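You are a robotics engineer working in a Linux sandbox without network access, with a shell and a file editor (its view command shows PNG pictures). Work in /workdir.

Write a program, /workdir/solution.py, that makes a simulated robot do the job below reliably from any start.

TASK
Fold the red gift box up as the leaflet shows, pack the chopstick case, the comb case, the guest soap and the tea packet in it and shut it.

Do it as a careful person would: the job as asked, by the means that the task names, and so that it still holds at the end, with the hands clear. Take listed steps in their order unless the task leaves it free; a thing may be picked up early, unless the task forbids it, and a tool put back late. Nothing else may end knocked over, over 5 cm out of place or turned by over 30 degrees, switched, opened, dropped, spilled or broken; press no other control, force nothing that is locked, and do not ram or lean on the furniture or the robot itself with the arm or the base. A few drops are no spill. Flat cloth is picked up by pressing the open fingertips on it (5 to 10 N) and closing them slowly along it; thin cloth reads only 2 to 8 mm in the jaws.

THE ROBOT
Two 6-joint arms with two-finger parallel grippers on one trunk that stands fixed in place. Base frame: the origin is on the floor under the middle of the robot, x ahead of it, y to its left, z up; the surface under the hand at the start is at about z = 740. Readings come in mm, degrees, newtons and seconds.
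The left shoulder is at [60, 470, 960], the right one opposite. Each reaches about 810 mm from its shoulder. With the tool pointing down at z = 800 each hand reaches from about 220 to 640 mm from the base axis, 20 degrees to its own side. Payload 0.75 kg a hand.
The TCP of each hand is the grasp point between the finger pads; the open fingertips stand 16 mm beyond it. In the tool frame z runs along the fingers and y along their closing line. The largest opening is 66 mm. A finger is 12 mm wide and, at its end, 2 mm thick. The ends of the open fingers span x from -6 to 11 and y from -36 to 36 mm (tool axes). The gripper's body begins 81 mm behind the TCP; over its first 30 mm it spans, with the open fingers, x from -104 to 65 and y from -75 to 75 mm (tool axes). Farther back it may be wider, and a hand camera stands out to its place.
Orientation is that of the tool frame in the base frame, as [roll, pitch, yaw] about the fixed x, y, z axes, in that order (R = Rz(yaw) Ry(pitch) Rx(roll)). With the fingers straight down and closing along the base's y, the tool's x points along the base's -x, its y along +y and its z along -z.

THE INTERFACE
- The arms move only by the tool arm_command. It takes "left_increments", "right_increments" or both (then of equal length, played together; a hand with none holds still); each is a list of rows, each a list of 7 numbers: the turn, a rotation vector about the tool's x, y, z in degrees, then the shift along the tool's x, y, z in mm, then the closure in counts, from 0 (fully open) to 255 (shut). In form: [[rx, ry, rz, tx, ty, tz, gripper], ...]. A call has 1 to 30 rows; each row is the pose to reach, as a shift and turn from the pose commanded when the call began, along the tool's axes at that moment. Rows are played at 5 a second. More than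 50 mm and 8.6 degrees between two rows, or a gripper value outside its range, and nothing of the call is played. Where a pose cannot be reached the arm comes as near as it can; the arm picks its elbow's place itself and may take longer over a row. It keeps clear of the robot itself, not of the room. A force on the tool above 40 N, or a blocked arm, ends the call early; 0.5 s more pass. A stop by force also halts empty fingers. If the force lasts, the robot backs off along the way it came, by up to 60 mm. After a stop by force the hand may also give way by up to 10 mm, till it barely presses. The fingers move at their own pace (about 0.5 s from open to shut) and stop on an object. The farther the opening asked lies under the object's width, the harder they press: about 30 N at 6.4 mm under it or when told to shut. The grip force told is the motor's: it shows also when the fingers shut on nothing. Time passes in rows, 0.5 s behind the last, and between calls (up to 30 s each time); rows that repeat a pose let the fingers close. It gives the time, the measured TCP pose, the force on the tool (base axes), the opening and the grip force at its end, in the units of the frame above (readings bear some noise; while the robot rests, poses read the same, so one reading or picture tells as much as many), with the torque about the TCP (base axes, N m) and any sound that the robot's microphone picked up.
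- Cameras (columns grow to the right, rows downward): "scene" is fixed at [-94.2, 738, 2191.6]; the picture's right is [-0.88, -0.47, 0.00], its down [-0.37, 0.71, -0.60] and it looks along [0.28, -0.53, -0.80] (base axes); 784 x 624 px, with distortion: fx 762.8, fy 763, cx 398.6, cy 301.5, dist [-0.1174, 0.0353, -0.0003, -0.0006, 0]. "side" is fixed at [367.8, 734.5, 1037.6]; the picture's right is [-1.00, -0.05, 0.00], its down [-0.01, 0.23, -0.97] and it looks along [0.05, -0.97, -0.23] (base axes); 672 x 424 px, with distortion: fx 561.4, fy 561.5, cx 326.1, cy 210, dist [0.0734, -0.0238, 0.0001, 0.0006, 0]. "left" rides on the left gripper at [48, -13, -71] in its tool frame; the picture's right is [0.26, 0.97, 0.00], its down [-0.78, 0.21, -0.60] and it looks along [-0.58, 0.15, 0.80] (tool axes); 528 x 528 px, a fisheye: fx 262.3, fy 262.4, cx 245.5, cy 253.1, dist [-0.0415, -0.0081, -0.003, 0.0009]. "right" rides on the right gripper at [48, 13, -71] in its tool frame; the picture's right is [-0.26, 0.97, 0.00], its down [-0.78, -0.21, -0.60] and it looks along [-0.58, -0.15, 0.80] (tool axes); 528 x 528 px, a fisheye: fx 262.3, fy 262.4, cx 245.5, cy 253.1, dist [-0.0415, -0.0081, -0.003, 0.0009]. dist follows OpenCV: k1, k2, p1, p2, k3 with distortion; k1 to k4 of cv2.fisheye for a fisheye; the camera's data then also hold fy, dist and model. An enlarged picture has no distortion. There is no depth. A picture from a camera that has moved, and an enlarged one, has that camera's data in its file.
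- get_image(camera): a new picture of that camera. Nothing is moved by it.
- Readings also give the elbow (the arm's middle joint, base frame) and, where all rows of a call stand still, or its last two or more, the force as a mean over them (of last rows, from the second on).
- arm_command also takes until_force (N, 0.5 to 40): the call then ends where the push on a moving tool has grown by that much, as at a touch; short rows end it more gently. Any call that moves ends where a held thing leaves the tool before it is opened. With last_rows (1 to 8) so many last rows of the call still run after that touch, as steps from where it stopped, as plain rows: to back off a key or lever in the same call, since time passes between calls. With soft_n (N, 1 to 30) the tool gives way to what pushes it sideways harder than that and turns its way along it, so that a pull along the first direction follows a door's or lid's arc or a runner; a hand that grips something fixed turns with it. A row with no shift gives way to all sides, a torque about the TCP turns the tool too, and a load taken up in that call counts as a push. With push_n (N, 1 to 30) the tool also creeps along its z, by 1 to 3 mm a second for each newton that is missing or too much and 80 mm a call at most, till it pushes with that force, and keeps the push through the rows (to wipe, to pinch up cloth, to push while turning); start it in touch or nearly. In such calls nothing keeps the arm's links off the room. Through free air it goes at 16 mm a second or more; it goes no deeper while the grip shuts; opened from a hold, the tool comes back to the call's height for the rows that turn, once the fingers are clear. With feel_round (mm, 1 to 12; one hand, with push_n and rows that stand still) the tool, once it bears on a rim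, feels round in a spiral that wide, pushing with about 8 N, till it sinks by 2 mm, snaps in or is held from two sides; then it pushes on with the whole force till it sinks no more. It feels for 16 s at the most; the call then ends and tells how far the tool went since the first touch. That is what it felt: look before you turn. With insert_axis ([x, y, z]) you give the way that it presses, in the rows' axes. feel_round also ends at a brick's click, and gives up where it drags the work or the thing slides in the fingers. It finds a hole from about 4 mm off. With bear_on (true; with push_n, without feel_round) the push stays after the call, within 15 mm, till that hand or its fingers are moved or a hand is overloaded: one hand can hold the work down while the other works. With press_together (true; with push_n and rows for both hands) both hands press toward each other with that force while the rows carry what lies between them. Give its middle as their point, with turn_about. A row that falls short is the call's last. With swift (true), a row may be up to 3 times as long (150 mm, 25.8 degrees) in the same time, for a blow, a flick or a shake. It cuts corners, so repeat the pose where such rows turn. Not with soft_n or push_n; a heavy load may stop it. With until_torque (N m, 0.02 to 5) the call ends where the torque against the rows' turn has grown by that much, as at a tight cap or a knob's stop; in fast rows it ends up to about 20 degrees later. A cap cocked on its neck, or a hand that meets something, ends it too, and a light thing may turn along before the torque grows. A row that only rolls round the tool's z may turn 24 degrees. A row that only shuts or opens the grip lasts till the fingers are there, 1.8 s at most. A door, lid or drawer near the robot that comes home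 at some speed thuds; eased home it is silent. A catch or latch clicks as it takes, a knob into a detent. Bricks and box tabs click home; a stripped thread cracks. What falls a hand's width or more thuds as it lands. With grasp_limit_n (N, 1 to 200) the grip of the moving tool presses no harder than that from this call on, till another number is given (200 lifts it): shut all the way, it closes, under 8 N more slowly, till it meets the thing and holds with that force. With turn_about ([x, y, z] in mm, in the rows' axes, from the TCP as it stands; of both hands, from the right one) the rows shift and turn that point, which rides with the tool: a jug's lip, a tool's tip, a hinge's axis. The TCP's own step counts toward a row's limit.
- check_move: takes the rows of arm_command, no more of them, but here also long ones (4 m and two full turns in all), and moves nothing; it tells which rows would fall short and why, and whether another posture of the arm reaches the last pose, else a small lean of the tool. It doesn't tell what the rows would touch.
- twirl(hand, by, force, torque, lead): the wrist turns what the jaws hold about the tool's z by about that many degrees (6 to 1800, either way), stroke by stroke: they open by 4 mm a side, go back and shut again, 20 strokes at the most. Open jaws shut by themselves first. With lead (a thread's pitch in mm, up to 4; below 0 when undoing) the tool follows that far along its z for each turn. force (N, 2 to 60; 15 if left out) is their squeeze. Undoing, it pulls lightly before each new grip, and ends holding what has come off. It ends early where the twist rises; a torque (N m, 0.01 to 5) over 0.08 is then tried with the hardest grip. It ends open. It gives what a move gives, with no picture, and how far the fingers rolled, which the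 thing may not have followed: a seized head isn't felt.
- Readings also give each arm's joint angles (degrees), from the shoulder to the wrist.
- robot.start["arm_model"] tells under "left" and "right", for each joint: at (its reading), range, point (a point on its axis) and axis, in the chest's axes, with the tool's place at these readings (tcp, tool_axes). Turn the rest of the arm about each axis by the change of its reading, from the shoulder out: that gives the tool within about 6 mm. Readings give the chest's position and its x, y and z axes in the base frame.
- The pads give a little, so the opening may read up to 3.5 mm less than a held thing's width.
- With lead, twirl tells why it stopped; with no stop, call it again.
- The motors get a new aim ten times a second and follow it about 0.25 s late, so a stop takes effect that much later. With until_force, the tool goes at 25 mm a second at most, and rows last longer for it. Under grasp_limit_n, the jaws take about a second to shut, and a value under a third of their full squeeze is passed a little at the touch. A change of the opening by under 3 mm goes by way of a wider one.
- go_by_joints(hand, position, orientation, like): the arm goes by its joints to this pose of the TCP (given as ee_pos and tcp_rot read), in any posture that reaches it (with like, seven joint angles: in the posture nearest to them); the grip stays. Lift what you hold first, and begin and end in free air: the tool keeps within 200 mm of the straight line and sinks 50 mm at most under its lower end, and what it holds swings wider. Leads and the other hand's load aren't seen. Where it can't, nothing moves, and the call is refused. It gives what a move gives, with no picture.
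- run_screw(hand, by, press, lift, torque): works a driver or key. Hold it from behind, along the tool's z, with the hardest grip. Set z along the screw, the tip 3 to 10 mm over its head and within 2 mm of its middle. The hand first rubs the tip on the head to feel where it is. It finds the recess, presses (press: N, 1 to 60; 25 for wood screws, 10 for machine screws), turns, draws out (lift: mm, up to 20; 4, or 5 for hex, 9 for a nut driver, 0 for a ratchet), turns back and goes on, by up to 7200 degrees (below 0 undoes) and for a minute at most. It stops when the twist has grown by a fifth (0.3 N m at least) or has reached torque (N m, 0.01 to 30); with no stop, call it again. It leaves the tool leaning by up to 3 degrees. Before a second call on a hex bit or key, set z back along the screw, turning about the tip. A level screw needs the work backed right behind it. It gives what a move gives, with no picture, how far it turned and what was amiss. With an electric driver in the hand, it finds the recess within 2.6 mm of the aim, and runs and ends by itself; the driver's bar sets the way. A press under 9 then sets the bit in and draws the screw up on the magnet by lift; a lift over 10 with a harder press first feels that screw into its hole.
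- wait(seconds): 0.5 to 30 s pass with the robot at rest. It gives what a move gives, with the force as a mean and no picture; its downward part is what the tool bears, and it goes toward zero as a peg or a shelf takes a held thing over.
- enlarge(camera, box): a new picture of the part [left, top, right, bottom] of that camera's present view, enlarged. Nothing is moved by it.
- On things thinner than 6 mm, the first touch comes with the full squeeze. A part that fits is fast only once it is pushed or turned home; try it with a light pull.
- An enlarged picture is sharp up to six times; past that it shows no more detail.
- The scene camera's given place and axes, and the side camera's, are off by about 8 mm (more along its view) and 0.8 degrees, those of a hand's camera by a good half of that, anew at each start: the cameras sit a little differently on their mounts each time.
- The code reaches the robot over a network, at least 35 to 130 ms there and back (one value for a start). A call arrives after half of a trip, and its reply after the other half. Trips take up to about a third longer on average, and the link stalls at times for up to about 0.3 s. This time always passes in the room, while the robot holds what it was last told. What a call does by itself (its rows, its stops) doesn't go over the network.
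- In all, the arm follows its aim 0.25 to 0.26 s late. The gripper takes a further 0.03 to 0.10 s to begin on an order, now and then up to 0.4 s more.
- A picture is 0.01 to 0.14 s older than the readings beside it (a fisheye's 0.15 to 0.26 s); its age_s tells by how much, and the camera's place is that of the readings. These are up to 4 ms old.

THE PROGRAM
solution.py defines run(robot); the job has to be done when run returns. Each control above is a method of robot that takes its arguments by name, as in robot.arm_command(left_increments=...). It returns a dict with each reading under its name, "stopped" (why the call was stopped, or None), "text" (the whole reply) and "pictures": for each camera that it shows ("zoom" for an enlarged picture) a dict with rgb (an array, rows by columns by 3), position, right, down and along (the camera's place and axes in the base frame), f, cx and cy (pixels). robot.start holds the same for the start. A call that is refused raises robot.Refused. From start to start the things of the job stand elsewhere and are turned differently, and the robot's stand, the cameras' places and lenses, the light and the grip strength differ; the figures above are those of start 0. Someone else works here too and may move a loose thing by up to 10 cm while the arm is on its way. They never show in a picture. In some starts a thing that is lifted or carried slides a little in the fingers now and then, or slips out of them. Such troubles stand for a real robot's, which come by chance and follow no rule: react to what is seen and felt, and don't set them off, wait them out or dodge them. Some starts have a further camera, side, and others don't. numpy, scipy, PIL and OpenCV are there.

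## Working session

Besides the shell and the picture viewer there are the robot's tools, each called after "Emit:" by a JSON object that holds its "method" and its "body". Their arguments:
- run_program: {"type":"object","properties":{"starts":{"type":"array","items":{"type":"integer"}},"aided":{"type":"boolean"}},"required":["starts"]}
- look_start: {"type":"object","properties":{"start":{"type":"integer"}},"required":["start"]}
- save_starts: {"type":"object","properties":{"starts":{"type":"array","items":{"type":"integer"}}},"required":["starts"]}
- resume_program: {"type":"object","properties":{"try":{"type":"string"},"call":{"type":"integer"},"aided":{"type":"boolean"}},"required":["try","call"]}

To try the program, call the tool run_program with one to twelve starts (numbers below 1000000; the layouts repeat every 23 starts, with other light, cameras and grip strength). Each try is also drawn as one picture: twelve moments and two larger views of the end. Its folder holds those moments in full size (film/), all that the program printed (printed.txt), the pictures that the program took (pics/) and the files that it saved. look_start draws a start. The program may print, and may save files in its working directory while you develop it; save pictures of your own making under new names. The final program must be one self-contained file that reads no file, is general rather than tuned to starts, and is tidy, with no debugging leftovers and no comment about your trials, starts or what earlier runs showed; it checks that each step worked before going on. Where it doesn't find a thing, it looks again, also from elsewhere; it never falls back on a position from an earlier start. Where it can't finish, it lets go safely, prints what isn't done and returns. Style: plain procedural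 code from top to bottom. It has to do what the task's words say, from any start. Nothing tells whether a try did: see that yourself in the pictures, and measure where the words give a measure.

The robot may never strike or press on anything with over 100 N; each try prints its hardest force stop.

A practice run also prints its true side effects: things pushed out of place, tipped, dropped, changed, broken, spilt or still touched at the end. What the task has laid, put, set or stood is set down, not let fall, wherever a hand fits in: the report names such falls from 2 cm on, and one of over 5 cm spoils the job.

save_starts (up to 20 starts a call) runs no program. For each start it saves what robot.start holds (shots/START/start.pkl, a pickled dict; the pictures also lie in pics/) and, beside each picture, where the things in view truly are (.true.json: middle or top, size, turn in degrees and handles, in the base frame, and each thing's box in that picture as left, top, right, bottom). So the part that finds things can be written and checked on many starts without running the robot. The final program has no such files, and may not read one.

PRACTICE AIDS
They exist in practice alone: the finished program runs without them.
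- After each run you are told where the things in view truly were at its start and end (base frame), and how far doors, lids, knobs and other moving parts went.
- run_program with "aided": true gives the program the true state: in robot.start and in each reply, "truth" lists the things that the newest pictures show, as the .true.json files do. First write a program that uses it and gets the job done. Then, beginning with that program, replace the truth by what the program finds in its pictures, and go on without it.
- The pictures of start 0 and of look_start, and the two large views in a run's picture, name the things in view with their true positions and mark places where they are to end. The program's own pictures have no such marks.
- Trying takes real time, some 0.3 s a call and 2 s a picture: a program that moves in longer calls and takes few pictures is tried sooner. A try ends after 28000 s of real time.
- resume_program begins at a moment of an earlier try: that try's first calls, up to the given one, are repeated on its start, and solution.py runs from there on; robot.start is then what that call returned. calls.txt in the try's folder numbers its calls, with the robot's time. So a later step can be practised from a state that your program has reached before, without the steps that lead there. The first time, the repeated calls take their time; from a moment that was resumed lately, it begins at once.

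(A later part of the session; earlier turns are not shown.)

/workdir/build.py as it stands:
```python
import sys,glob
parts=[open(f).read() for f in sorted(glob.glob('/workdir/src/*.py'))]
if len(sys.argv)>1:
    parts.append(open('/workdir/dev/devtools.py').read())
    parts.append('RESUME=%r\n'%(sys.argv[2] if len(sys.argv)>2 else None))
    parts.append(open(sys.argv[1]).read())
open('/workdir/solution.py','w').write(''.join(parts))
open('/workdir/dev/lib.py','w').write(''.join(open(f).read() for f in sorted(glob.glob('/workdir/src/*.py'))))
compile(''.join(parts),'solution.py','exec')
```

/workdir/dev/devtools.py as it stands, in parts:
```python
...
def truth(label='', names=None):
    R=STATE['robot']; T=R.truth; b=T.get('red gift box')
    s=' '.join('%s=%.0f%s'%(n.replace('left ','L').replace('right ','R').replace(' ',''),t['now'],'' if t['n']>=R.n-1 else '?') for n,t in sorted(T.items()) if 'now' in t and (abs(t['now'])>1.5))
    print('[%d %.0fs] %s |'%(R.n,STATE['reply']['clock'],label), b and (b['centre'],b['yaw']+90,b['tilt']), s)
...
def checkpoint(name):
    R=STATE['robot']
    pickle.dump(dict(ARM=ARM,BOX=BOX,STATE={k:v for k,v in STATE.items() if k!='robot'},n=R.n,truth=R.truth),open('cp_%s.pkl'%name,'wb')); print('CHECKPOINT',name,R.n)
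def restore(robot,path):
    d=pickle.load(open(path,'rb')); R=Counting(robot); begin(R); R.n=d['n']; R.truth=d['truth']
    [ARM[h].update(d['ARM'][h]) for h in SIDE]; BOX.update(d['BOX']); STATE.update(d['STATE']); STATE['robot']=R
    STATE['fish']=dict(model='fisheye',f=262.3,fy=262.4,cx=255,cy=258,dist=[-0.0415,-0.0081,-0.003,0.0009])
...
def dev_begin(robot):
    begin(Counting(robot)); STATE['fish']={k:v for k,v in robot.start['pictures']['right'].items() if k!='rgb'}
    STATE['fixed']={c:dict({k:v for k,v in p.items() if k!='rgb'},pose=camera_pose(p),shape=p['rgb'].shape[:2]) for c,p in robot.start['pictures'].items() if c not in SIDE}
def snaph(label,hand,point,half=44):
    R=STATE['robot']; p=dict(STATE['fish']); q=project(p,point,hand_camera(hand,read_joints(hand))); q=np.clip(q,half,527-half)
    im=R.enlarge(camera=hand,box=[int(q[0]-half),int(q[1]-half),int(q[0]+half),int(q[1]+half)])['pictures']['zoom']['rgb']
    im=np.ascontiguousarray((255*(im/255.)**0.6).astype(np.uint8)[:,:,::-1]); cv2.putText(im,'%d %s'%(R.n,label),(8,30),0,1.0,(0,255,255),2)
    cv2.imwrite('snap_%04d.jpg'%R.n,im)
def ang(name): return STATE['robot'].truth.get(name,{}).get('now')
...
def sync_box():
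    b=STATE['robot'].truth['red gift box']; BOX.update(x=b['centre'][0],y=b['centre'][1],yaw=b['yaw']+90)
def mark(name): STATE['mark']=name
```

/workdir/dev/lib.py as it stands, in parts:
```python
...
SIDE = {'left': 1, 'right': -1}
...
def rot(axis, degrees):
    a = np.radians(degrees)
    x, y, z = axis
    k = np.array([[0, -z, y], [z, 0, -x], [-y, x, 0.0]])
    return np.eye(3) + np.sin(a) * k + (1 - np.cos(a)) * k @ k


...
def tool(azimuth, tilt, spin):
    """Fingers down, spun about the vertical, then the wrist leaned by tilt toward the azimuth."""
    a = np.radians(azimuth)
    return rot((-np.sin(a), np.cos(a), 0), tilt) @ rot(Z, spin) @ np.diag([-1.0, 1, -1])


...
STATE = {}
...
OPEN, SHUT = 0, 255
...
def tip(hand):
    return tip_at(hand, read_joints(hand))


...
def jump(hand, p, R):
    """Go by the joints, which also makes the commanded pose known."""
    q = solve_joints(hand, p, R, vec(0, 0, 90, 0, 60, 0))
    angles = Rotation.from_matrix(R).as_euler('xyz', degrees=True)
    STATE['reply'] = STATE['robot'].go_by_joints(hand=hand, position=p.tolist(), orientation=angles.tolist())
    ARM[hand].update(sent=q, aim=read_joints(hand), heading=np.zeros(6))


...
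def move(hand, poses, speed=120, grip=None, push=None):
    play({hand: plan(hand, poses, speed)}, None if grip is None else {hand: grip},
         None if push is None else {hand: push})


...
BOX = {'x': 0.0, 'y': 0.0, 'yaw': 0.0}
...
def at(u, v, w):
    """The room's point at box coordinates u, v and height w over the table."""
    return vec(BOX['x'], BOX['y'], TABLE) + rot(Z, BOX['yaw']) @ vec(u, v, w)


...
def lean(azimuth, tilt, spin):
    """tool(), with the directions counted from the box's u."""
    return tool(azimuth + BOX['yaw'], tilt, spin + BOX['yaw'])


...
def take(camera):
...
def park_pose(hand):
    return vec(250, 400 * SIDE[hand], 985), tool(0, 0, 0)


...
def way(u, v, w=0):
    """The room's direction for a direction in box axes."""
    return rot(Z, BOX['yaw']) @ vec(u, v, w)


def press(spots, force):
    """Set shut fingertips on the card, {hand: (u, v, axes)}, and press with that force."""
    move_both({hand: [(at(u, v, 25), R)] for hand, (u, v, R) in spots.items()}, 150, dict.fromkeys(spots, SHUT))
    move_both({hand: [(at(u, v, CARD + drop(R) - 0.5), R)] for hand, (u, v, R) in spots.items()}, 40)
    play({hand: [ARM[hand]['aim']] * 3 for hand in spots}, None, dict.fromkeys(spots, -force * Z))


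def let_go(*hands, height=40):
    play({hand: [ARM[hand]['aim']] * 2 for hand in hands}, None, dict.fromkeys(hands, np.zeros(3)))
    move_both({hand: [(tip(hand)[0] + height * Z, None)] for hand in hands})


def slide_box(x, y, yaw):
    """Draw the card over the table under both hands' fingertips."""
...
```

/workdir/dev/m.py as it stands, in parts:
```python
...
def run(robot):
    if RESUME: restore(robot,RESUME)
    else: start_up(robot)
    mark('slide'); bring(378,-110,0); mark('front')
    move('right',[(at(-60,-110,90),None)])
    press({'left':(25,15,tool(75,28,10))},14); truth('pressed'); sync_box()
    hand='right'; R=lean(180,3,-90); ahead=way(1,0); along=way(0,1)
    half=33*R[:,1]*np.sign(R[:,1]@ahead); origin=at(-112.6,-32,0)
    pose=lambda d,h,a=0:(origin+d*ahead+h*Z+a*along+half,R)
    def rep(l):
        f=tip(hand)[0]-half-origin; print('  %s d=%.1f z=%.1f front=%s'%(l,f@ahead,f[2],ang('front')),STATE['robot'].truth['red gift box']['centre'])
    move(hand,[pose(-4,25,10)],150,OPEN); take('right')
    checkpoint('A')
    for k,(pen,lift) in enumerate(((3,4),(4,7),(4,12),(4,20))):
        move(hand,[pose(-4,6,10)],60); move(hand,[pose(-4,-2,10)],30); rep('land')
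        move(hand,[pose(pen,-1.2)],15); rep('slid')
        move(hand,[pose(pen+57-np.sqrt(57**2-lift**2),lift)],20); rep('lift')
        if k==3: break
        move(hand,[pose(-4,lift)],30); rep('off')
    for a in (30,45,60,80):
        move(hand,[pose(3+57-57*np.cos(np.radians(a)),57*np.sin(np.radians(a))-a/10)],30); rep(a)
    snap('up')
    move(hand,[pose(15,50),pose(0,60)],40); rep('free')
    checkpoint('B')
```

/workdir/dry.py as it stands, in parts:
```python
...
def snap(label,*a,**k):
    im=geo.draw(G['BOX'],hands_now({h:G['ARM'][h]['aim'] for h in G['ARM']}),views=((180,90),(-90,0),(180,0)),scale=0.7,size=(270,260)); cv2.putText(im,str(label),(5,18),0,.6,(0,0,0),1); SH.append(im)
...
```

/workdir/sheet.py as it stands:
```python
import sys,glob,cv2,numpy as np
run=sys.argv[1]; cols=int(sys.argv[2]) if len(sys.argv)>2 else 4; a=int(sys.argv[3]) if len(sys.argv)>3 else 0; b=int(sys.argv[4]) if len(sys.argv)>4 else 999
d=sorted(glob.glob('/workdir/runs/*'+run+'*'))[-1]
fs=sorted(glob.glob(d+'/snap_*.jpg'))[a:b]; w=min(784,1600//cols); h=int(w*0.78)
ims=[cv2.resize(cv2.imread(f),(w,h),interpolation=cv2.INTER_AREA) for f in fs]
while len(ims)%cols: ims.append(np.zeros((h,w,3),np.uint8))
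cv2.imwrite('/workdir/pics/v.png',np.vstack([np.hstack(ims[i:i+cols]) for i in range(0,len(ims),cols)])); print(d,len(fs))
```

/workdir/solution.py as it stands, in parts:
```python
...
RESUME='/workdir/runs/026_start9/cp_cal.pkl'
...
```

```bash
cd /workdir; sed -i "s/tool(75,28,10)/tool(85,38,10)/; s/bring(378,-110,0)/bring(378,-100,0)/" dev/m.py;  python3 build.py dev/m.py; python3 dry.py 9 | tail -4;  python3 build.py dev/m.py /workdir/runs/026_start9/cp_cal.pkl
```

```text
     r elbow>112 roll 1..20 pitch 22..74 spin 24..45 step 5
front Lrail/Rfp:12
     r elbow>98 roll -4..15 pitch 31..49 spin 46..150 step 10
     l elbow>58 roll -42..-14 pitch 40..42 spin -62..-32 step 9
```

Emit:
{"method": "resume_program", "body": {"try": "026_start9", "call": 60, "aided": true}}

```text
start 9: the program ran to its end; ended at 144 s after 38 calls; force stops 0; side effects: gift box is still touched; picture: runs/027_start9/film.png
truly, at the start (base frame, mm): red gift box middle [362.0, -110.0, 741.0], turned -92.0 degrees; chopstick case middle [322.0, 215.0, 748.0], turned -45.0 degrees; red gift box inside top [366.0, -110.0, 742.0], turned -92.0 degrees; comb case middle [309.0, -510.0, 748.0], turned -144.0 degrees; guest soap middle [538.0, 106.0, 749.0], turned 88.0 degrees; tea packet middle [552.0, -375.0, 749.0], turned 98.0 degrees; red gift box right inner wall middle [357.0, -300.0, 741.0], turned to 0.0 degrees (shut 90.0, open 0.0); red gift box right wall top middle [358.0, -270.0, 741.0], turned to 0.0 degrees (shut 90.0, open 0.0); red gift box left front ear middle [283.0, 15.0, 741.0], turned to -0.0 degrees (shut 90.0, open 0.0); red gift box right outer wall middle [359.0, -239.0, 741.0], turned to 0.0 degrees (shut 90.0, open 0.0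); red gift box left outer wall middle [366.0, 20.0, 741.0], turned to 0.0 degrees (shut 90.0, open 0.0); red gift box left wall top middle [367.0, 51.0, 741.0], turned to 0.0 degrees (shut 90.0, open 0.0); red gift box right back ear middle [442.0, -235.0, 741.0], turned to 0.0 degrees (shut 90.0, open 0.0); red gift box left inner wall middle [367.0, 81.0, 741.0], turned to 0.0 degrees (shut 90.0, open 0.0); red gift box right front ear middle [276.0, -230.0, 741.0], turned to -0.0 degrees (shut 90.0, open 0.0); red gift box front wall middle [278.0, -107.0, 741.0], turned to 0.0 degrees (shut 90.0, open 0.0)
truly, at the end (base frame, mm): red gift box middle [373.0, -104.0, 741.0], turned -90.0 degrees; chopstick case middle [322.0, 215.0, 748.0], turned -45.0 degrees; red gift box inside top [377.0, -104.0, 742.0], turned -90.0 degrees; comb case middle [309.0, -510.0, 748.0], turned -144.0 degrees; guest soap middle [538.0, 106.0, 749.0], turned 88.0 degrees; tea packet middle [552.0, -375.0, 749.0], turned 98.0 degrees; red gift box back wall middle [458.0, -105.0, 741.0], turned to 0.0 degrees (shut 90.0, open 0.0); red gift box front wall middle [289.0, -104.0, 742.0], turned to 1.3 degrees (shut 90.0, open 0.0); red gift box left outer wall middle [374.0, 25.0, 741.0], turned to 0.1 degrees (shut 90.0, open 0.0); red gift box left back ear middle [457.0, 18.0, 741.0], turned to 0.0 degrees (shut 90.0, open 0.0); red gift box right front ear middle [290.0, -227.0, 742.0], turned to 0.0 degrees (shut 90.0, open 0.0); red gift box left wall top middle [374.0, 56.0, 741.0], turned to -0.0 degrees (shut 90.0, open 0.0); red gift box lid middle [541.0, -105.0, 741.0], turned to -0.0 degrees (shut 90.0, open 0.0); red gift box right outer wall middle [373.0, -234.0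, 741.0], turned to 0.0 degrees (shut 90.0, open 0.0); red gift box left front ear middle [291.0, 19.0, 742.0], turned to 0.0 degrees (shut 90.0, open 0.0); red gift box right back ear middle [456.0, -228.0, 741.0], turned to 0.0 degrees (shut 90.0, open 0.0)
truly, parts that move: red gift box right inner wall turns from 90 (shut) to 0 (open) degrees: 0 at the start, 0 to 0 on the way, -0 at the end; red gift box right wall top turns from 90 (shut) to 0 (open) degrees: 0 at the start, 0 to 0 on the way, -0 at the end; red gift box left front ear turns from 90 (shut) to 0 (open) degrees: -0 at the start, -0 to -0 on the way, 0 at the end; red gift box right outer wall turns from 90 (shut) to 0 (open) degrees: 0 at the start, 0 to 0.1 on the way, 0 at the end; red gift box left outer wall turns from 90 (shut) to 0 (open) degrees: 0 at the start, 0 to 0.1 on the way, 0.1 at the end; red gift box left wall top turns from 90 (shut) to 0 (open) degrees: 0 at the start, 0 to 0 on the way, -0 at the end; red gift box right back ear turns from 90 (shut) to 0 (open) degrees: 0 at the start, 0 to 0 on the way, 0 at the end; red gift box left inner wall turns from 90 (shut) to 0 (open) degrees: 0 at the start, 0 to 0 on the way, -0 at the end
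[67 106s] slid | ([373.0, -104.0, 741.0], 0.0, 0) 
[71 111s] pressed | ([373.0, -104.0, 741.0], 0.0, 0) 
CHECKPOINT A 73
  land d=-2.8 z=-0.0 front=0.1 [373.0, -104.0, 741.0]
  slid d=-1.3 z=-0.4 front=0.1 [373.0, -104.0, 741.0]
  lift d=2.6 z=2.6 front=0.1 [373.0, -104.0, 741.0]
  off d=-3.0 z=2.8 front=0.1 [373.0, -104.0, 741.0]
  land d=-5.1 z=-0.1 front=0.1 [373.0, -104.0, 741.0]
  slid d=-1.3 z=-0.4 front=0.1 [373.0, -104.0, 741.0]
  lift d=2.5 z=5.2 front=1.3 [373.0, -104.0, 741.0]
  off d=-3.4 z=6.8 front=1.3 [373.0, -104.0, 741.0]
  land d=-4.9 z=-0.2 front=1.3 [373.0, -104.0, 741.0]
  slid d=-1.0 z=-0.5 front=1.2 [373.0, -104.0, 741.0]
  lift d=3.2 z=11.3 front=1.2 [373.0, -104.0, 741.0]
  off d=-2.7 z=10.9 front=1.2 [373.0, -104.0, 741.0]
  land d=-4.3 z=-0.1 front=1.2 [373.0, -104.0, 741.0]
  slid d=-0.7 z=-0.4 front=1.1 [373.0, -104.0, 741.0]
  lift d=4.6 z=17.7 front=1.3 [373.0, -104.0, 741.0]
  30 d=8.0 z=24.5 front=1.3 [373.0, -104.0, 741.0]
  45 d=17.8 z=33.7 front=1.3 [373.0, -104.0, 741.0]
  60 d=29.5 z=41.3 front=1.3 [373.0, -104.0, 741.0]
  80 d=49.4 z=49.0 front=1.3 [373.0, -104.0, 741.0]
[97 142s] up | ([373.0, -104.0, 741.0], 0.0, 0) 
  free d=2.0 z=59.1 front=1.3 [373.0, -104.0, 741.0]
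CHECKPOINT B 98
```

```bash
cd /workdir; cat > dev/x1.py <<'E'
def run(robot):
    restore(robot,RESUME)
    hand='right'; R=lean(180,3,-90); ahead=way(1,0); along=way(0,1)
    half=33*R[:,1]*np.sign(R[:,1]@ahead); origin=at(-112.6,-32,0)
    pose=lambda d,h,a=0:(origin+d*ahead+h*Z+a*along+half,R)
    def rep(l):
        f=tip(hand)[0]-half-origin; print('  %s d=%.1f z=%.1f front=%s'%(l,f@ahead,f[2],ang('front')),STATE['robot'].truth['red gift box']['centre'],np.array(STATE['reply']['right_force']))
    for k,N in enumerate((8,8,12,12,16)):
        move(hand,[pose(-4,6,10)],60); move(hand,[pose(-4,-1,10)],30)
        move(hand,[pose(0,-0.5)],15,push=N*ahead); rep('slid N=%d'%N)
        if k==0: snaph('contact','right',origin,60)
        for lift in (2,4,7,11,16,22):
            move(hand,[pose(57-np.sqrt(57**2-lift**2),lift)],20); rep('   lift %d'%lift)
            if lift>3 and ang('front')<lift*0.3: break
        else: break
        move(hand,[pose(-4,lift+3)],30,push=0*Z)
    snap('end')
E
python3 build.py dev/x1.py /workdir/runs/027_start9/cp_A.pkl
```

```text
(no output)
```

Emit:
{"method": "resume_program", "body": {"try": "027_start9", "call": 73, "aided": true}}

```text
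start 9: the program ran to its end; ended at 145 s after 34 calls; force stops 0; side effects: gift box is still touched; picture: runs/028_start9/film.png
truly, at the start (base frame, mm): red gift box middle [362.0, -110.0, 741.0], turned -92.0 degrees; chopstick case middle [322.0, 215.0, 748.0], turned -45.0 degrees; red gift box inside top [366.0, -110.0, 742.0], turned -92.0 degrees; comb case middle [309.0, -510.0, 748.0], turned -144.0 degrees; guest soap middle [538.0, 106.0, 749.0], turned 88.0 degrees; tea packet middle [552.0, -375.0, 749.0], turned 98.0 degrees; red gift box right inner wall middle [357.0, -300.0, 741.0], turned to 0.0 degrees (shut 90.0, open 0.0); red gift box right wall top middle [358.0, -270.0, 741.0], turned to 0.0 degrees (shut 90.0, open 0.0); red gift box left front ear middle [283.0, 15.0, 741.0], turned to -0.0 degrees (shut 90.0, open 0.0); red gift box right outer wall middle [359.0, -239.0, 741.0], turned to 0.0 degrees (shut 90.0, open 0.0); red gift box left outer wall middle [366.0, 20.0, 741.0], turned to 0.0 degrees (shut 90.0, open 0.0); red gift box left wall top middle [367.0, 51.0, 741.0], turned to 0.0 degrees (shut 90.0, open 0.0); red gift box right back ear middle [442.0, -235.0, 741.0], turned to 0.0 degrees (shut 90.0, open 0.0); red gift box left inner wall middle [367.0, 81.0, 741.0], turned to 0.0 degrees (shut 90.0, open 0.0); red gift box right front ear middle [276.0, -230.0, 741.0], turned to -0.0 degrees (shut 90.0, open 0.0); red gift box front wall middle [278.0, -107.0, 741.0], turned to 0.0 degrees (shut 90.0, open 0.0)
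truly, at the end (base frame, mm): red gift box middle [376.0, -105.0, 741.0], turned -88.0 degrees; chopstick case middle [322.0, 215.0, 748.0], turned -45.0 degrees; red gift box inside top [380.0, -105.0, 742.0], turned -88.0 degrees; comb case middle [309.0, -510.0, 748.0], turned -144.0 degrees; guest soap middle [538.0, 106.0, 749.0], turned 88.0 degrees; tea packet middle [552.0, -375.0, 749.0], turned 98.0 degrees; red gift box front wall middle [292.0, -108.0, 741.0], turned to 0.4 degrees (shut 90.0, open 0.0); red gift box back wall middle [461.0, -103.0, 741.0], turned to 0.0 degrees (shut 90.0, open 0.0); red gift box right front ear middle [297.0, -230.0, 741.0], turned to 0.0 degrees (shut 90.0, open 0.0); red gift box left outer wall middle [373.0, 24.0, 741.0], turned to 0.0 degrees (shut 90.0, open 0.0); red gift box left back ear middle [456.0, 20.0, 741.0], turned to 0.0 degrees (shut 90.0, open 0.0); red gift box right outer wall middle [380.0, -235.0, 741.0], turned to 0.0 degrees (shut 90.0, open 0.0); red gift box left wall top middle [372.0, 55.0, 741.0], turned to -0.0 degrees (shut 90.0, open 0.0); red gift box lid middle [544.0, -100.0, 741.0], turned to -0.0 degrees (shut 90.0, open 0.0); red gift box left front ear middle [290.0, 15.0, 741.0], turned to 0.0 degrees (shut 90.0, open 0.0); red gift box right wall top middle [381.0, -265.0, 741.0], turned to -0.0 degrees (shut 90.0, open 0.0)
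truly, parts that move: red gift box right inner wall turns from 90 (shut) to 0 (open) degrees: 0 at the start, 0 to 0 on the way, -0 at the end; red gift box right wall top turns from 90 (shut) to 0 (open) degrees: 0 at the start, 0 to 0 on the way, -0 at the end; red gift box left front ear turns from 90 (shut) to 0 (open) degrees: -0 at the start, -0 to -0 on the way, 0 at the end; red gift box right outer wall turns from 90 (shut) to 0 (open) degrees: 0 at the start, 0 to 0.1 on the way, 0 at the end; red gift box left outer wall turns from 90 (shut) to 0 (open) degrees: 0 at the start, 0 to 0.1 on the way, 0 at the end; red gift box left wall top turns from 90 (shut) to 0 (open) degrees: 0 at the start, 0 to 0 on the way, -0 at the end; red gift box right back ear turns from 90 (shut) to 0 (open) degrees: 0 at the start, 0 to 0 on the way, 0 at the end; red gift box left inner wall turns from 90 (shut) to 0 (open) degrees: 0 at the start, 0 to 0 on the way, -0 at the end
  slid N=8 d=-1.3 z=0.2 front=0.1 [373.0, -104.0, 741.0] [ 1.8  8.4 -5.3]
     lift 2 d=-0.9 z=0.9 front=0.1 [373.0, -104.0, 741.0] [ 1.4  4.2 -6. ]
     lift 4 d=3.6 z=4.4 front=0.1 [373.0, -104.0, 741.0] [ 1.9  2.7 -5.6]
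  slid N=8 d=-0.4 z=-0.2 front=0.1 [373.0, -104.0, 741.0] [ 2.3  9.2 -3.4]
     lift 2 d=-0.3 z=1.3 front=1.3 [374.0, -104.0, 741.0] [ 1.7  6.6 -7.5]
     lift 4 d=5.5 z=4.1 front=1.3 [374.0, -104.0, 741.0] [ 1.8  3.6 -6. ]
     lift 7 d=4.5 z=6.4 front=1.3 [374.0, -104.0, 741.0] [-0.1 -0.9 -6.5]
  slid N=12 d=1.5 z=0.1 front=1.2 [375.0, -105.0, 741.0] [ 1.9  8.2 -4.7]
     lift 2 d=1.8 z=1.8 front=2.8 [375.0, -105.0, 741.0] [ 1.3  7.8 -6.9]
     lift 4 d=2.1 z=4.1 front=4.9 [375.0, -105.0, 741.0] [ 2.2  7.7 -7. ]
     lift 7 d=7.1 z=8.4 front=0.8 [375.0, -105.0, 741.0] [ 1.1  1.8 -5.5]
  slid N=12 d=2.5 z=1.1 front=0.7 [376.0, -105.0, 741.0] [ 1.4  6.6 -5.3]
     lift 2 d=2.8 z=2.4 front=0.7 [376.0, -105.0, 741.0] [ 1.5  6.3 -8.1]
     lift 4 d=6.7 z=4.5 front=0.7 [376.0, -105.0, 741.0] [ 0.5  1.9 -6.4]
  slid N=16 d=3.6 z=0.8 front=0.4 [376.0, -105.0, 741.0] [ 1.5  8.3 -5.5]
     lift 2 d=10.8 z=4.9 front=0.4 [376.0, -105.0, 741.0] [ 4.5  7.  -5.5]
     lift 4 d=11.3 z=7.0 front=0.4 [376.0, -105.0, 741.0] [ 3.4  4.7 -6.8]
[107 145s] end | ([376.0, -105.0, 741.0], 2.0, 0)
```

```bash
cd /workdir; python3 sheet.py 028 2
```

```text
/workdir/runs/028_start9 2
```

View /workdir/pics/v.png

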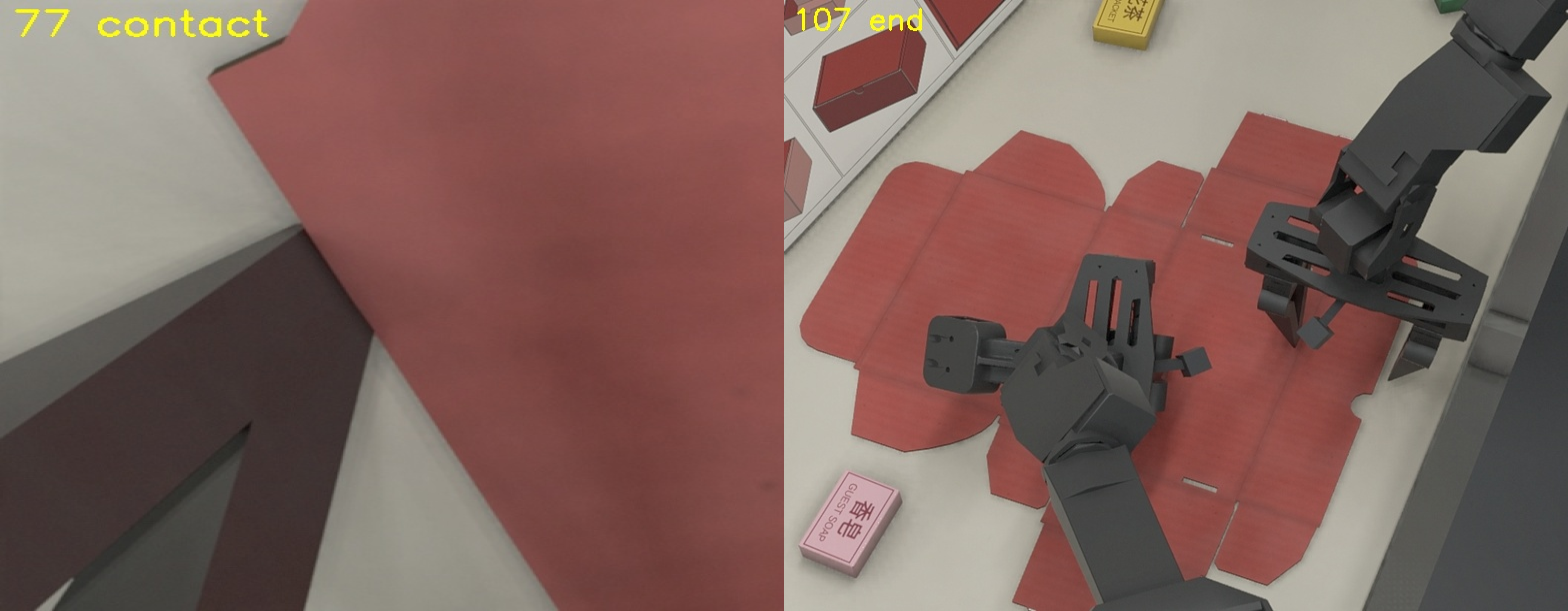

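```bash
cd /workdir; cat > dev/x1.py <<'E'
def run(robot):
    restore(robot,RESUME)
    hand='right'; ahead=way(1,0); along=way(0,1); origin=at(-112.6,-32,0)
    def pose(d,h,a=0,tilt=3):
        R=lean(180,tilt,-90); half=33*R[:,1]*np.sign(R[:,1]@ahead)
        return origin+d*ahead+(h+1.7*np.sin(np.radians(tilt)))*Z+a*along+half,R
    def rep(l):
        p,R=tip(hand); f=p-33*R[:,1]*np.sign(R[:,1]@ahead)-origin; print('  %s d=%.1f z=%.1f front=%s'%(l,f@ahead,f[2],ang('front')),STATE['robot'].truth['red gift box']['centre'],STATE['robot'].truth['red gift box']['tilt'],np.array(STATE['reply']['right_force']))
    for n in range(2):
        for k in range(4):
            move(hand,[pose(-4,6,10)],60); move(hand,[pose(-4,-2,10)],30)
            move(hand,[pose(3,-2)],15); rep('slid')
            move(hand,[pose(3,3)],10); rep('   lift')
            move(hand,[pose(-4,3)],15); rep('   off')
            if ang('front')>1.0: break
        T=17
        move(hand,[pose(-4,6,10,T)],60); move(hand,[pose(-4,-2,10,T)],30)
        move(hand,[pose(4,-2,0,T)],15); rep('hook')
        for a in (3,6,10,15,22,30,45,60,80):
            move(hand,[pose(5+57-57*np.cos(np.radians(a)),57*np.sin(np.radians(a))-2-a/10,0,T*min(1,(80-a)/50))],20); rep('   a=%d'%a)
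            if a>5 and ang('front')<a*0.3: break
        else: break
        move(hand,[pose(-4,20,0,T)],30)
    snap('end')
    move(hand,[pose(15,50),pose(0,60)],40); rep('free')
    checkpoint('B')
E
python3 build.py dev/x1.py /workdir/runs/027_start9/cp_A.pkl
```

```text
(no output)
```

Emit:
{"method": "resume_program", "body": {"try": "027_start9", "call": 73, "aided": true}}

```text
start 9: the program crashed; ended at 138 s after 20 calls; force stops 0; side effects: gift box is still touched; picture: runs/029_start9/film.png
truly, at the start (base frame, mm): red gift box middle [362.0, -110.0, 741.0], turned -92.0 degrees; chopstick case middle [322.0, 215.0, 748.0], turned -45.0 degrees; red gift box inside top [366.0, -110.0, 742.0], turned -92.0 degrees; comb case middle [309.0, -510.0, 748.0], turned -144.0 degrees; guest soap middle [538.0, 106.0, 749.0], turned 88.0 degrees; tea packet middle [552.0, -375.0, 749.0], turned 98.0 degrees; red gift box right inner wall middle [357.0, -300.0, 741.0], turned to 0.0 degrees (shut 90.0, open 0.0); red gift box right wall top middle [358.0, -270.0, 741.0], turned to 0.0 degrees (shut 90.0, open 0.0); red gift box left front ear middle [283.0, 15.0, 741.0], turned to -0.0 degrees (shut 90.0, open 0.0); red gift box right outer wall middle [359.0, -239.0, 741.0], turned to 0.0 degrees (shut 90.0, open 0.0); red gift box left outer wall middle [366.0, 20.0, 741.0], turned to 0.0 degrees (shut 90.0, open 0.0); red gift box left wall top middle [367.0, 51.0, 741.0], turned to 0.0 degrees (shut 90.0, open 0.0); red gift box right back ear middle [442.0, -235.0, 741.0], turned to 0.0 degrees (shut 90.0, open 0.0); red gift box left inner wall middle [367.0, 81.0, 741.0], turned to 0.0 degrees (shut 90.0, open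 0.0); red gift box right front ear middle [276.0, -230.0, 741.0], turned to -0.0 degrees (shut 90.0, open 0.0); red gift box front wall middle [278.0, -107.0, 741.0], turned to 0.0 degrees (shut 90.0, open 0.0)
truly, at the end (base frame, mm): red gift box middle [373.0, -104.0, 741.0], turned -90.0 degrees; chopstick case middle [322.0, 215.0, 748.0], turned -45.0 degrees; red gift box inside top [377.0, -104.0, 742.0], turned -90.0 degrees; comb case middle [309.0, -510.0, 748.0], turned -144.0 degrees; guest soap middle [538.0, 106.0, 749.0], turned 88.0 degrees; tea packet middle [552.0, -375.0, 749.0], turned 98.0 degrees; red gift box front wall middle [289.0, -104.0, 741.0], turned to -0.0 degrees (shut 90.0, open 0.0); red gift box back wall middle [458.0, -105.0, 741.0], turned to 0.0 degrees (shut 90.0, open 0.0); red gift box right front ear middle [289.0, -227.0, 741.0], turned to 0.0 degrees (shut 90.0, open 0.0); red gift box left outer wall middle [374.0, 25.0, 741.0], turned to 0.1 degrees (shut 90.0, open 0.0); red gift box left back ear middle [457.0, 18.0, 741.0], turned to 0.0 degrees (shut 90.0, open 0.0); red gift box right outer wall middle [372.0, -234.0, 741.0], turned to 0.0 degrees (shut 90.0, open 0.0); red gift box left wall top middle [374.0, 56.0, 741.0], turned to -0.0 degrees (shut 90.0, open 0.0); red gift box lid middle [541.0, -105.0, 741.0], turned to -0.0 degrees (shut 90.0, open 0.0); red gift box right wall top middle [372.0, -265.0, 741.0], turned to -0.0 degrees (shut 90.0, open 0.0); red gift box left front ear middle [291.0, 19.0, 741.0], turned to 0.0 degrees (shut 90.0, open 0.0)
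truly, parts that move: red gift box right inner wall turns from 90 (shut) to 0 (open) degrees: 0 at the start, 0 to 0 on the way, 0 at the end; red gift box right wall top turns from 90 (shut) to 0 (open) degrees: 0 at the start, 0 to 0 on the way, -0 at the end; red gift box left front ear turns from 90 (shut) to 0 (open) degrees: -0 at the start, -0 to -0 on the way, 0 at the end; red gift box right outer wall turns from 90 (shut) to 0 (open) degrees: 0 at the start, 0 to 0 on the way, 0 at the end; red gift box left outer wall turns from 90 (shut) to 0 (open) degrees: 0 at the start, 0 to 0.1 on the way, 0.1 at the end; red gift box left wall top turns from 90 (shut) to 0 (open) degrees: 0 at the start, 0 to 0 on the way, -0 at the end; red gift box right back ear turns from 90 (shut) to 0 (open) degrees: 0 at the start, 0 to 0 on the way, 0 at the end; red gift box left inner wall turns from 90 (shut) to 0 (open) degrees: 0 at the start, 0 to 0 on the way, 0 at the end
  slid d=-1.3 z=-0.2 front=0.1 [373.0, -104.0, 741.0] 0 [ 2.   8.7 -1.2]
     lift d=-1.4 z=0.4 front=0.1 [373.0, -104.0, 741.0] 0 [ 2.1  5.2 -6.5]
     off d=-3.5 z=2.2 front=0.1 [373.0, -104.0, 741.0] 0 [ 5.9  7.8 -5.7]
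  slid d=-1.1 z=-0.3 front=0.1 [373.0, -104.0, 741.0] 0 [ 2.   8.3 -3.8]
     lift d=-1.1 z=1.1 front=0.1 [373.0, -104.0, 741.0] 0 [ 3.8  7.4 -5.2]
     off d=-3.3 z=3.1 front=0.1 [373.0, -104.0, 741.0] 0 [ 5.4  7.3 -4.8]
  slid d=-1.0 z=-0.4 front=0.1 [373.0, -104.0, 741.0] 0 [ 3.2  7.7 -3.8]
     lift d=1.5 z=2.9 front=0.1 [373.0, -104.0, 741.0] 0 [ 5.2  6.6 -6.4]
     off d=-2.9 z=1.6 front=-0.0 [373.0, -104.0, 741.0] 0 [ 3.5  5.5 -4.8]
  slid d=-0.9 z=-0.3 front=-0.0 [373.0, -104.0, 741.0] 0 [ 2.9  7.9 -2.8]
     lift d=1.1 z=2.3 front=-0.0 [373.0, -104.0, 741.0] 0 [ 2.4  5.5 -5.7]
     off d=-3.1 z=2.4 front=-0.0 [373.0, -104.0, 741.0] 0 [ 4.9  7.2 -5.2]
Traceback (most recent call last):
  File "solution.py", line 670, in run
    move(hand,[pose(-4,6,10,T)],60); move(hand,[pose(-4,-2,10,T)],30)
    ~~~~^^^^^^^^^^^^^^^^^^^^^^^^^^^
  File "solution.py", line 225, in move
    play({hand: plan(hand, poses, speed)}, None if grip is None else {hand: grip},
                ~~~~^^^^^^^^^^^^^^^^^^^^
  File "solution.py", line 176, in plan
    raise Failed('the %s hand cannot reach %s' % (hand, np.round(p1)))
<run_path>.Failed: the right hand cannot reach [ 288. -126.  756.]
```

```bash
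cd /workdir; cat > dev/x1.py <<'E'
def run(robot):
    restore(robot,RESUME)
    hand='right'; ahead=way(0,1); along=way(1,0); origin=at(0,-217.8,0)
    move(hand,[(at(-60,-120,70),lean(0,0,-60)),(at(0,-190,40),lean(-90,3,0))]); take('right')
    def orient(tilt,roll,yaw): return rot(Z,yaw)@rot(ahead,roll)@lean(-90,tilt,0)
    def offset(R):
        c=[33*R[:,1]*-np.sign(R[:,1]@ahead)+s*5*R[:,0] for s in (1,-1)]
        return max(x@ahead for x in c)*ahead+min(x[2] for x in c)*Z
    def pose(d,h,a=0): return origin+d*ahead+h*Z+a*along-offset(R),R
    def rep():
        p,Q=tip(hand); f=p+offset(Q)-origin
        a=[ang('right '+n) or 0 for n in ('outer','top','inner')]
        return 'd%.1f z%.1f h%.1f |'%(f@ahead,f[2],np.radians(a)@[117,60,55])
    checkpoint('S')
    for tilt,roll,yaw,N in ((3,0,0,0),(3,0,0,4),(3,0,0,8),(5,5,-12,4),(5,-5,12,4),(5,5,12,4),(5,-5,-12,4),(8,0,0,4),(3,0,0,4),(3,0,0,8)):
        R=orient(tilt,roll,yaw); out=[]
        move(hand,[pose(-4,6,8)],60); move(hand,[pose(-4,-2,8)],30)
        move(hand,[pose(2,-1.5)],15,push=N*ahead); out.append(rep())
        for h in (2,6,12):
            move(hand,[pose(2+h*h/234,h)],15); out.append(rep())
        move(hand,[pose(-5,12)],20,push=0*Z); out.append(rep())
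        move(hand,[pose(-5,20),pose(15,20),pose(15,-2)],60); out.append(rep()); move(hand,[pose(15,8),pose(-4,8,8)],60)
        print(tilt,roll,yaw,N,*out)
    truth()
E
python3 build.py dev/x1.py /workdir/runs/027_start9/cp_A.pkl
```

```text
(no output)
```

Emit:
{"method": "resume_program", "body": {"try": "027_start9", "call": 73, "aided": true}}

```text
start 9: the program ran to its end; ended at 224 s after 92 calls; force stops 0; side effects: gift box is still touched; picture: runs/030_start9/film.png
truly, at the start (base frame, mm): red gift box middle [362.0, -110.0, 741.0], turned -92.0 degrees; chopstick case middle [322.0, 215.0, 748.0], turned -45.0 degrees; red gift box inside top [366.0, -110.0, 742.0], turned -92.0 degrees; comb case middle [309.0, -510.0, 748.0], turned -144.0 degrees; guest soap middle [538.0, 106.0, 749.0], turned 88.0 degrees; tea packet middle [552.0, -375.0, 749.0], turned 98.0 degrees; red gift box right inner wall middle [357.0, -300.0, 741.0], turned to 0.0 degrees (shut 90.0, open 0.0); red gift box right wall top middle [358.0, -270.0, 741.0], turned to 0.0 degrees (shut 90.0, open 0.0); red gift box left front ear middle [283.0, 15.0, 741.0], turned to -0.0 degrees (shut 90.0, open 0.0); red gift box right outer wall middle [359.0, -239.0, 741.0], turned to 0.0 degrees (shut 90.0, open 0.0); red gift box left outer wall middle [366.0, 20.0, 741.0], turned to 0.0 degrees (shut 90.0, open 0.0); red gift box left wall top middle [367.0, 51.0, 741.0], turned to 0.0 degrees (shut 90.0, open 0.0); red gift box right back ear middle [442.0, -235.0, 741.0], turned to 0.0 degrees (shut 90.0, open 0.0); red gift box left inner wall middle [367.0, 81.0, 741.0], turned to 0.0 degrees (shut 90.0, open 0.0); red gift box right front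 ear middle [276.0, -230.0, 741.0], turned to -0.0 degrees (shut 90.0, open 0.0); red gift box front wall middle [278.0, -107.0, 741.0], turned to 0.0 degrees (shut 90.0, open 0.0)
truly, at the end (base frame, mm): red gift box middle [373.0, -104.0, 741.0], turned -91.0 degrees; chopstick case middle [322.0, 215.0, 748.0], turned -45.0 degrees; red gift box inside top [377.0, -104.0, 742.0], turned -91.0 degrees; comb case middle [309.0, -510.0, 748.0], turned -144.0 degrees; guest soap middle [538.0, 106.0, 749.0], turned 88.0 degrees; tea packet middle [552.0, -375.0, 749.0], turned 98.0 degrees; red gift box right inner wall middle [370.0, -295.0, 741.0], turned to 0.1 degrees (shut 90.0, open 0.0); red gift box right wall top middle [371.0, -265.0, 741.0], turned to -0.1 degrees (shut 90.0, open 0.0); red gift box back wall middle [458.0, -106.0, 741.0], turned to 0.0 degrees (shut 90.0, open 0.0); red gift box right outer wall middle [371.0, -234.0, 741.0], turned to 0.0 degrees (shut 90.0, open 0.0); red gift box right back ear middle [454.0, -229.0, 741.0], turned to 0.0 degrees (shut 90.0, open 0.0); red gift box left outer wall middle [375.0, 25.0, 741.0], turned to 0.1 degrees (shut 90.0, open 0.0); red gift box left back ear middle [458.0, 17.0, 741.0], turned to 0.0 degrees (shut 90.0, open 0.0); red gift box front wall middle [289.0, -103.0, 741.0], turned to 0.1 degrees (shut 90.0, open 0.0); red gift box right front ear middle [288.0, -226.0, 741.0], turned to 0.0 degrees (shut 90.0, open 0.0); red gift box left wall top middle [376.0, 56.0, 741.0], turned to -0.0 degrees (shut 90.0, open 0.0)
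truly, parts that move: red gift box right inner wall turns from 90 (shut) to 0 (open) degrees: 0 at the start, 0 to 0.9 on the way, 0.1 at the end; red gift box right wall top turns from 90 (shut) to 0 (open) degrees: 0 at the start, -0.2 to 1.1 on the way, -0.1 at the end; red gift box left front ear turns from 90 (shut) to 0 (open) degrees: -0 at the start, -0 to -0 on the way, 0 at the end; red gift box right outer wall turns from 90 (shut) to 0 (open) degrees: 0 at the start, 0 to 1.9 on the way, 0 at the end; red gift box left outer wall turns from 90 (shut) to 0 (open) degrees: 0 at the start, 0 to 0.1 on the way, 0.1 at the end; red gift box left wall top turns from 90 (shut) to 0 (open) degrees: 0 at the start, 0 to 0 on the way, -0 at the end; red gift box right back ear turns from 90 (shut) to 0 (open) degrees: 0 at the start, 0 to 0 on the way, 0 at the end; red gift box left inner wall turns from 90 (shut) to 0 (open) degrees: 0 at the start, 0 to 0 on the way, 0 at the end
CHECKPOINT S 75
3 0 0 0 d-1.3 z0.2 h0.0 | d-1.2 z0.8 h0.0 | d1.3 z4.6 h0.0 | d1.6 z10.9 h0.0 | d-3.4 z10.8 h0.0 | d13.5 z2.1 h0.0 |
3 0 0 4 d-1.0 z0.2 h0.0 | d-1.2 z1.5 h1.0 | d-1.2 z4.3 h2.9 | d3.9 z11.8 h1.6 | d-4.5 z11.3 h1.6 | d14.2 z2.3 h0.0 |
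3 0 0 8 d-1.3 z0.2 h0.0 | d-1.2 z1.1 h0.4 | d-1.1 z4.8 h3.5 | d8.0 z11.3 h3.4 | d-2.1 z12.2 h3.3 | d13.5 z1.9 h-0.0 |
5 5 -12 4 d-1.1 z0.3 h-0.0 | d-1.1 z1.1 h0.8 | d3.9 z5.3 h0.7 | d4.0 z12.1 h0.7 | d-5.2 z12.5 h0.7 | d13.1 z1.9 h0.0 |
5 -5 12 4 d-0.8 z1.6 h-0.1 | d2.5 z2.3 h-0.1 | d3.3 z5.4 h-0.1 | d5.0 z12.7 h-0.1 | d-2.7 z12.5 h-0.1 | d13.9 z2.0 h-0.0 |
5 5 12 4 d-3.2 z1.9 h-0.1 | d4.4 z2.5 h-0.0 | d4.4 z5.4 h-0.0 | d5.2 z12.4 h-0.0 | d-5.4 z12.4 h-0.0 | d13.1 z1.9 h-0.0 |
5 -5 -12 4 d-1.5 z0.3 h-0.0 | d-1.2 z1.5 h1.2 | d-1.1 z4.9 h4.0 | d3.6 z11.8 h1.9 | d-4.2 z12.0 h1.9 | d12.3 z2.3 h0.0 |
8 0 0 4 d-1.5 z0.6 h0.0 | d-1.4 z0.9 h0.2 | d2.7 z4.3 h1.2 | d4.3 z11.3 h1.2 | d-2.9 z12.2 h1.2 | d16.1 z2.5 h0.0 |
3 0 0 4 d-1.6 z0.3 h0.0 | d-1.4 z1.6 h1.4 | d-1.1 z5.2 h4.1 | d4.5 z11.8 h1.8 | d-3.4 z11.5 h1.8 | d14.0 z2.4 h0.0 |
3 0 0 8 d-1.4 z0.2 h0.0 | d-1.4 z1.8 h1.6 | d-1.0 z5.6 h5.2 | d6.9 z11.8 h3.2 | d-2.6 z11.3 h3.2 | d13.8 z2.3 h-0.0 |
[165 224s]  | ([373.0, -104.0, 741.0], -1.0, 0)
```

```bash
cd /workdir
cat > dev/x1.py <<'E'
def bring(x,y,yaw):
    if "DRY" in globals(): slide_box(x,y,yaw); return
    for k in range(3):
        sync_box()
        if np.hypot(BOX['x']-x,BOX['y']-y)<7 and abs(BOX['yaw']-yaw)<3: break
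        slide_box(x,y,yaw); truth('slid')
    sync_box()
def run(robot):
    if RESUME: restore(robot,RESUME)
    else:
        dev_begin(robot); sync_box()
        for h in SIDE: jump(h,*park_pose(h))
    mark('slide'); bring(385,-95,-10); mark('front')
    move('left',[(at(-70,90,90),None)])
    press({'right':(15,10,tool(-70,35,0))},20); sync_box()
    hand='left'; ahead=way(1,0); along=way(0,-1); origin=at(-112.6,60,0)
    def pose(d,h,a=0,tilt=3):
        R=lean(180,tilt,90); half=33*R[:,1]*np.sign(R[:,1]@ahead)
        return origin+d*ahead+(h+1.7*np.sin(np.radians(tilt)))*Z+a*along+half,R
    def rep(l):
        p,R=tip(hand); f=p-33*R[:,1]*np.sign(R[:,1]@ahead)-origin; print('  %s d=%.1f z=%.1f front=%s'%(l,f@ahead,f[2],ang('front')),STATE['robot'].truth['red gift box']['centre'],STATE['robot'].truth['red gift box']['tilt'])
    move(hand,[pose(-4,25,8)],150,OPEN); take(hand); checkpoint('A')
    for n in range(3):
        for k in range(4):
            move(hand,[pose(-4,6,8)],60); move(hand,[pose(-4,-2,8)],30)
            move(hand,[pose(2,-1.5)],15,push=10*ahead); rep('slid')
            move(hand,[pose(2,4)],15); rep('   lift')
            move(hand,[pose(-4,4)],20,push=0*Z); rep('   off')
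            if 'DRY' in globals() or ang('front')>1.0: break
        T=24; mark('hook')
        move(hand,[pose(-4,6,8,T)],60); move(hand,[pose(-4,-2,8,T)],30)
        move(hand,[pose(2,-1.5,0,T)],15,push=6*ahead); rep('hook')
        for a in (5,10,20,35,55):
            move(hand,[pose(2+57-57*np.cos(np.radians(a)),57*np.sin(np.radians(a))-2-a/10,0,T)],20,push=6*max(0,1-a/35)*ahead); rep('   a=%d'%a)
            if 'DRY' not in globals() and ang('front')<a*0.3: break
        else: break
        move(hand,[pose(-4,20,0,T)],30,push=0*Z)
    move(hand,[pose(-4,30,0,T),pose(-4,60,0,3)],40); rep('free'); mark('lever')
    checkpoint('B')
    let_go('right'); move('right',[(at(60,-200,140),tool(-70,20,0))])
    press({'left':(-95,50,lean(120,10,30))},4); snap('lever'); 
    let_go('left'); truth('after')
E
python3 build.py dev/x1.py; python3 dry.py 9 | tail -9;  python3 build.py dev/x1.py /workdir/runs/026_start9/cp_cal.pkl
```

```text
     r elbow>112 roll 1..20 pitch 22..71 spin 24..47 step 5
front 
     l elbow>60 roll -6..3 pitch 43..65 spin -145..-69 step 7
     r elbow>89 roll 22..48 pitch 32..49 spin 0..36 step 10
hook Lrail/plate:7
     l elbow>62 roll 2..29 pitch 46..68 spin -169..-144 step 7
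lever 
     r elbow>89 roll 22..48 pitch 47..63 spin 0..4 step 3
     l elbow>63 roll -1..2 pitch 47..66 spin -139..-82 step 6
```

Emit:
{"method": "resume_program", "body": {"try": "026_start9", "call": 60, "aided": true}}

```text
start 9: the program crashed; ended at 151 s after 47 calls; force stops 0; side effects: gift box is still touched; picture: runs/031_start9/film.png
truly, at the start (base frame, mm): red gift box middle [362.0, -110.0, 741.0], turned -92.0 degrees; chopstick case middle [322.0, 215.0, 748.0], turned -45.0 degrees; red gift box inside top [366.0, -110.0, 742.0], turned -92.0 degrees; comb case middle [309.0, -510.0, 748.0], turned -144.0 degrees; guest soap middle [538.0, 106.0, 749.0], turned 88.0 degrees; tea packet middle [552.0, -375.0, 749.0], turned 98.0 degrees; red gift box right inner wall middle [357.0, -300.0, 741.0], turned to 0.0 degrees (shut 90.0, open 0.0); red gift box right wall top middle [358.0, -270.0, 741.0], turned to 0.0 degrees (shut 90.0, open 0.0); red gift box left front ear middle [283.0, 15.0, 741.0], turned to -0.0 degrees (shut 90.0, open 0.0); red gift box right outer wall middle [359.0, -239.0, 741.0], turned to 0.0 degrees (shut 90.0, open 0.0); red gift box left outer wall middle [366.0, 20.0, 741.0], turned to 0.0 degrees (shut 90.0, open 0.0); red gift box left wall top middle [367.0, 51.0, 741.0], turned to 0.0 degrees (shut 90.0, open 0.0); red gift box right back ear middle [442.0, -235.0, 741.0], turned to 0.0 degrees (shut 90.0, open 0.0); red gift box left inner wall middle [367.0, 81.0, 741.0], turned to 0.0 degrees (shut 90.0, open 0.0); red gift box right front ear middle [276.0, -230.0, 741.0], turned to -0.0 degrees (shut 90.0, open 0.0); red gift box front wall middle [278.0, -107.0, 741.0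], turned to 0.0 degrees (shut 90.0, open 0.0)
truly, at the end (base frame, mm): red gift box middle [384.0, -96.0, 741.0], turned -96.0 degrees; chopstick case middle [322.0, 215.0, 748.0], turned -45.0 degrees; red gift box inside top [388.0, -96.0, 742.0], turned -96.0 degrees; comb case middle [309.0, -510.0, 748.0], turned -144.0 degrees; guest soap middle [538.0, 106.0, 749.0], turned 88.0 degrees; tea packet middle [552.0, -375.0, 749.0], turned 98.0 degrees; red gift box left front ear middle [314.0, 35.0, 741.0], turned to 0.3 degrees (shut 90.0, open 0.0); red gift box front wall middle [300.0, -87.0, 741.0], turned to 0.0 degrees (shut 90.0, open 0.0); red gift box back wall middle [468.0, -104.0, 741.0], turned to 0.0 degrees (shut 90.0, open 0.0); red gift box left outer wall middle [397.0, 33.0, 741.0], turned to 0.0 degrees (shut 90.0, open 0.0); red gift box left wall top middle [400.0, 64.0, 741.0], turned to -0.0 degrees (shut 90.0, open 0.0); red gift box left back ear middle [479.0, 18.0, 741.0], turned to 0.3 degrees (shut 90.0, open 0.0); red gift box right outer wall middle [371.0, -225.0, 741.0], turned to 0.0 degrees (shut 90.0, open 0.0); red gift box right back ear middle [454.0, -227.0, 741.0], turned to 0.1 degrees (shut 90.0, open 0.0); red gift box lid middle [551.0, -113.0, 741.0], turned to -0.0 degrees (shut 90.0, open 0.0); red gift box left inner wall middle [403.0, 94.0, 741.0], turned to -0.0 degrees (shut 90.0, open 0.0)
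truly, parts that move: red gift box right inner wall turns from 90 (shut) to 0 (open) degrees: 0 at the start, 0 to 0 on the way, -0 at the end; red gift box right wall top turns from 90 (shut) to 0 (open) degrees: 0 at the start, 0 to 0 on the way, -0 at the end; red gift box left front ear turns from 90 (shut) to 0 (open) degrees: -0 at the start, -0 to 0.3 on the way, 0.3 at the end; red gift box right outer wall turns from 90 (shut) to 0 (open) degrees: 0 at the start, 0 to 0.2 on the way, 0 at the end; red gift box left outer wall turns from 90 (shut) to 0 (open) degrees: 0 at the start, 0 to 0.2 on the way, 0 at the end; red gift box left wall top turns from 90 (shut) to 0 (open) degrees: 0 at the start, 0 to 0 on the way, -0 at the end; red gift box right back ear turns from 90 (shut) to 0 (open) degrees: 0 at the start, 0 to 0.1 on the way, 0.1 at the end; red gift box left inner wall turns from 90 (shut) to 0 (open) degrees: 0 at the start, 0 to 0 on the way, -0 at the end
[67 106s] slid | ([380.0, -102.0, 741.0], -4.0, 0) 
[74 114s] slid | ([380.0, -100.0, 741.0], -4.0, 0) 
[81 121s] slid | ([383.0, -96.0, 741.0], -6.0, 0) 
CHECKPOINT A 87
  slid d=-0.1 z=-0.0 front=0.1 [383.0, -96.0, 741.0] 0
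     lift d=6.9 z=3.2 front=0.0 [383.0, -96.0, 741.0] 0
     off d=0.7 z=2.0 front=0.0 [383.0, -96.0, 741.0] 0
  slid d=0.3 z=0.2 front=-0.0 [383.0, -96.0, 741.0] 0
     lift d=0.0 z=-0.1 front=0.0 [383.0, -96.0, 741.0] 0
     off d=-1.9 z=0.6 front=0.0 [383.0, -96.0, 741.0] 0
  slid d=0.6 z=0.1 front=0.0 [384.0, -96.0, 741.0] 0
     lift d=0.5 z=1.2 front=0.0 [384.0, -96.0, 741.0] 0
     off d=-2.7 z=2.9 front=0.0 [384.0, -96.0, 741.0] 0
  slid d=0.5 z=-0.2 front=0.0 [384.0, -96.0, 741.0] 0
     lift d=0.6 z=1.4 front=0.0 [384.0, -96.0, 741.0] 0
     off d=-1.8 z=2.3 front=0.0 [384.0, -96.0, 741.0] 0
Traceback (most recent call last):
  File "solution.py", line 684, in run
    move(hand,[pose(-4,6,8,T)],60); move(hand,[pose(-4,-2,8,T)],30)
    ~~~~^^^^^^^^^^^^^^^^^^^^^^^^^^
  File "solution.py", line 225, in move
    play({hand: plan(hand, poses, speed)}, None if grip is None else {hand: grip},
                ~~~~^^^^^^^^^^^^^^^^^^^^
  File "solution.py", line 176, in plan
    raise Failed('the %s hand cannot reach %s' % (hand, np.round(p1)))
<run_path>.Failed: the left hand cannot reach [302. -35. 760.]
```

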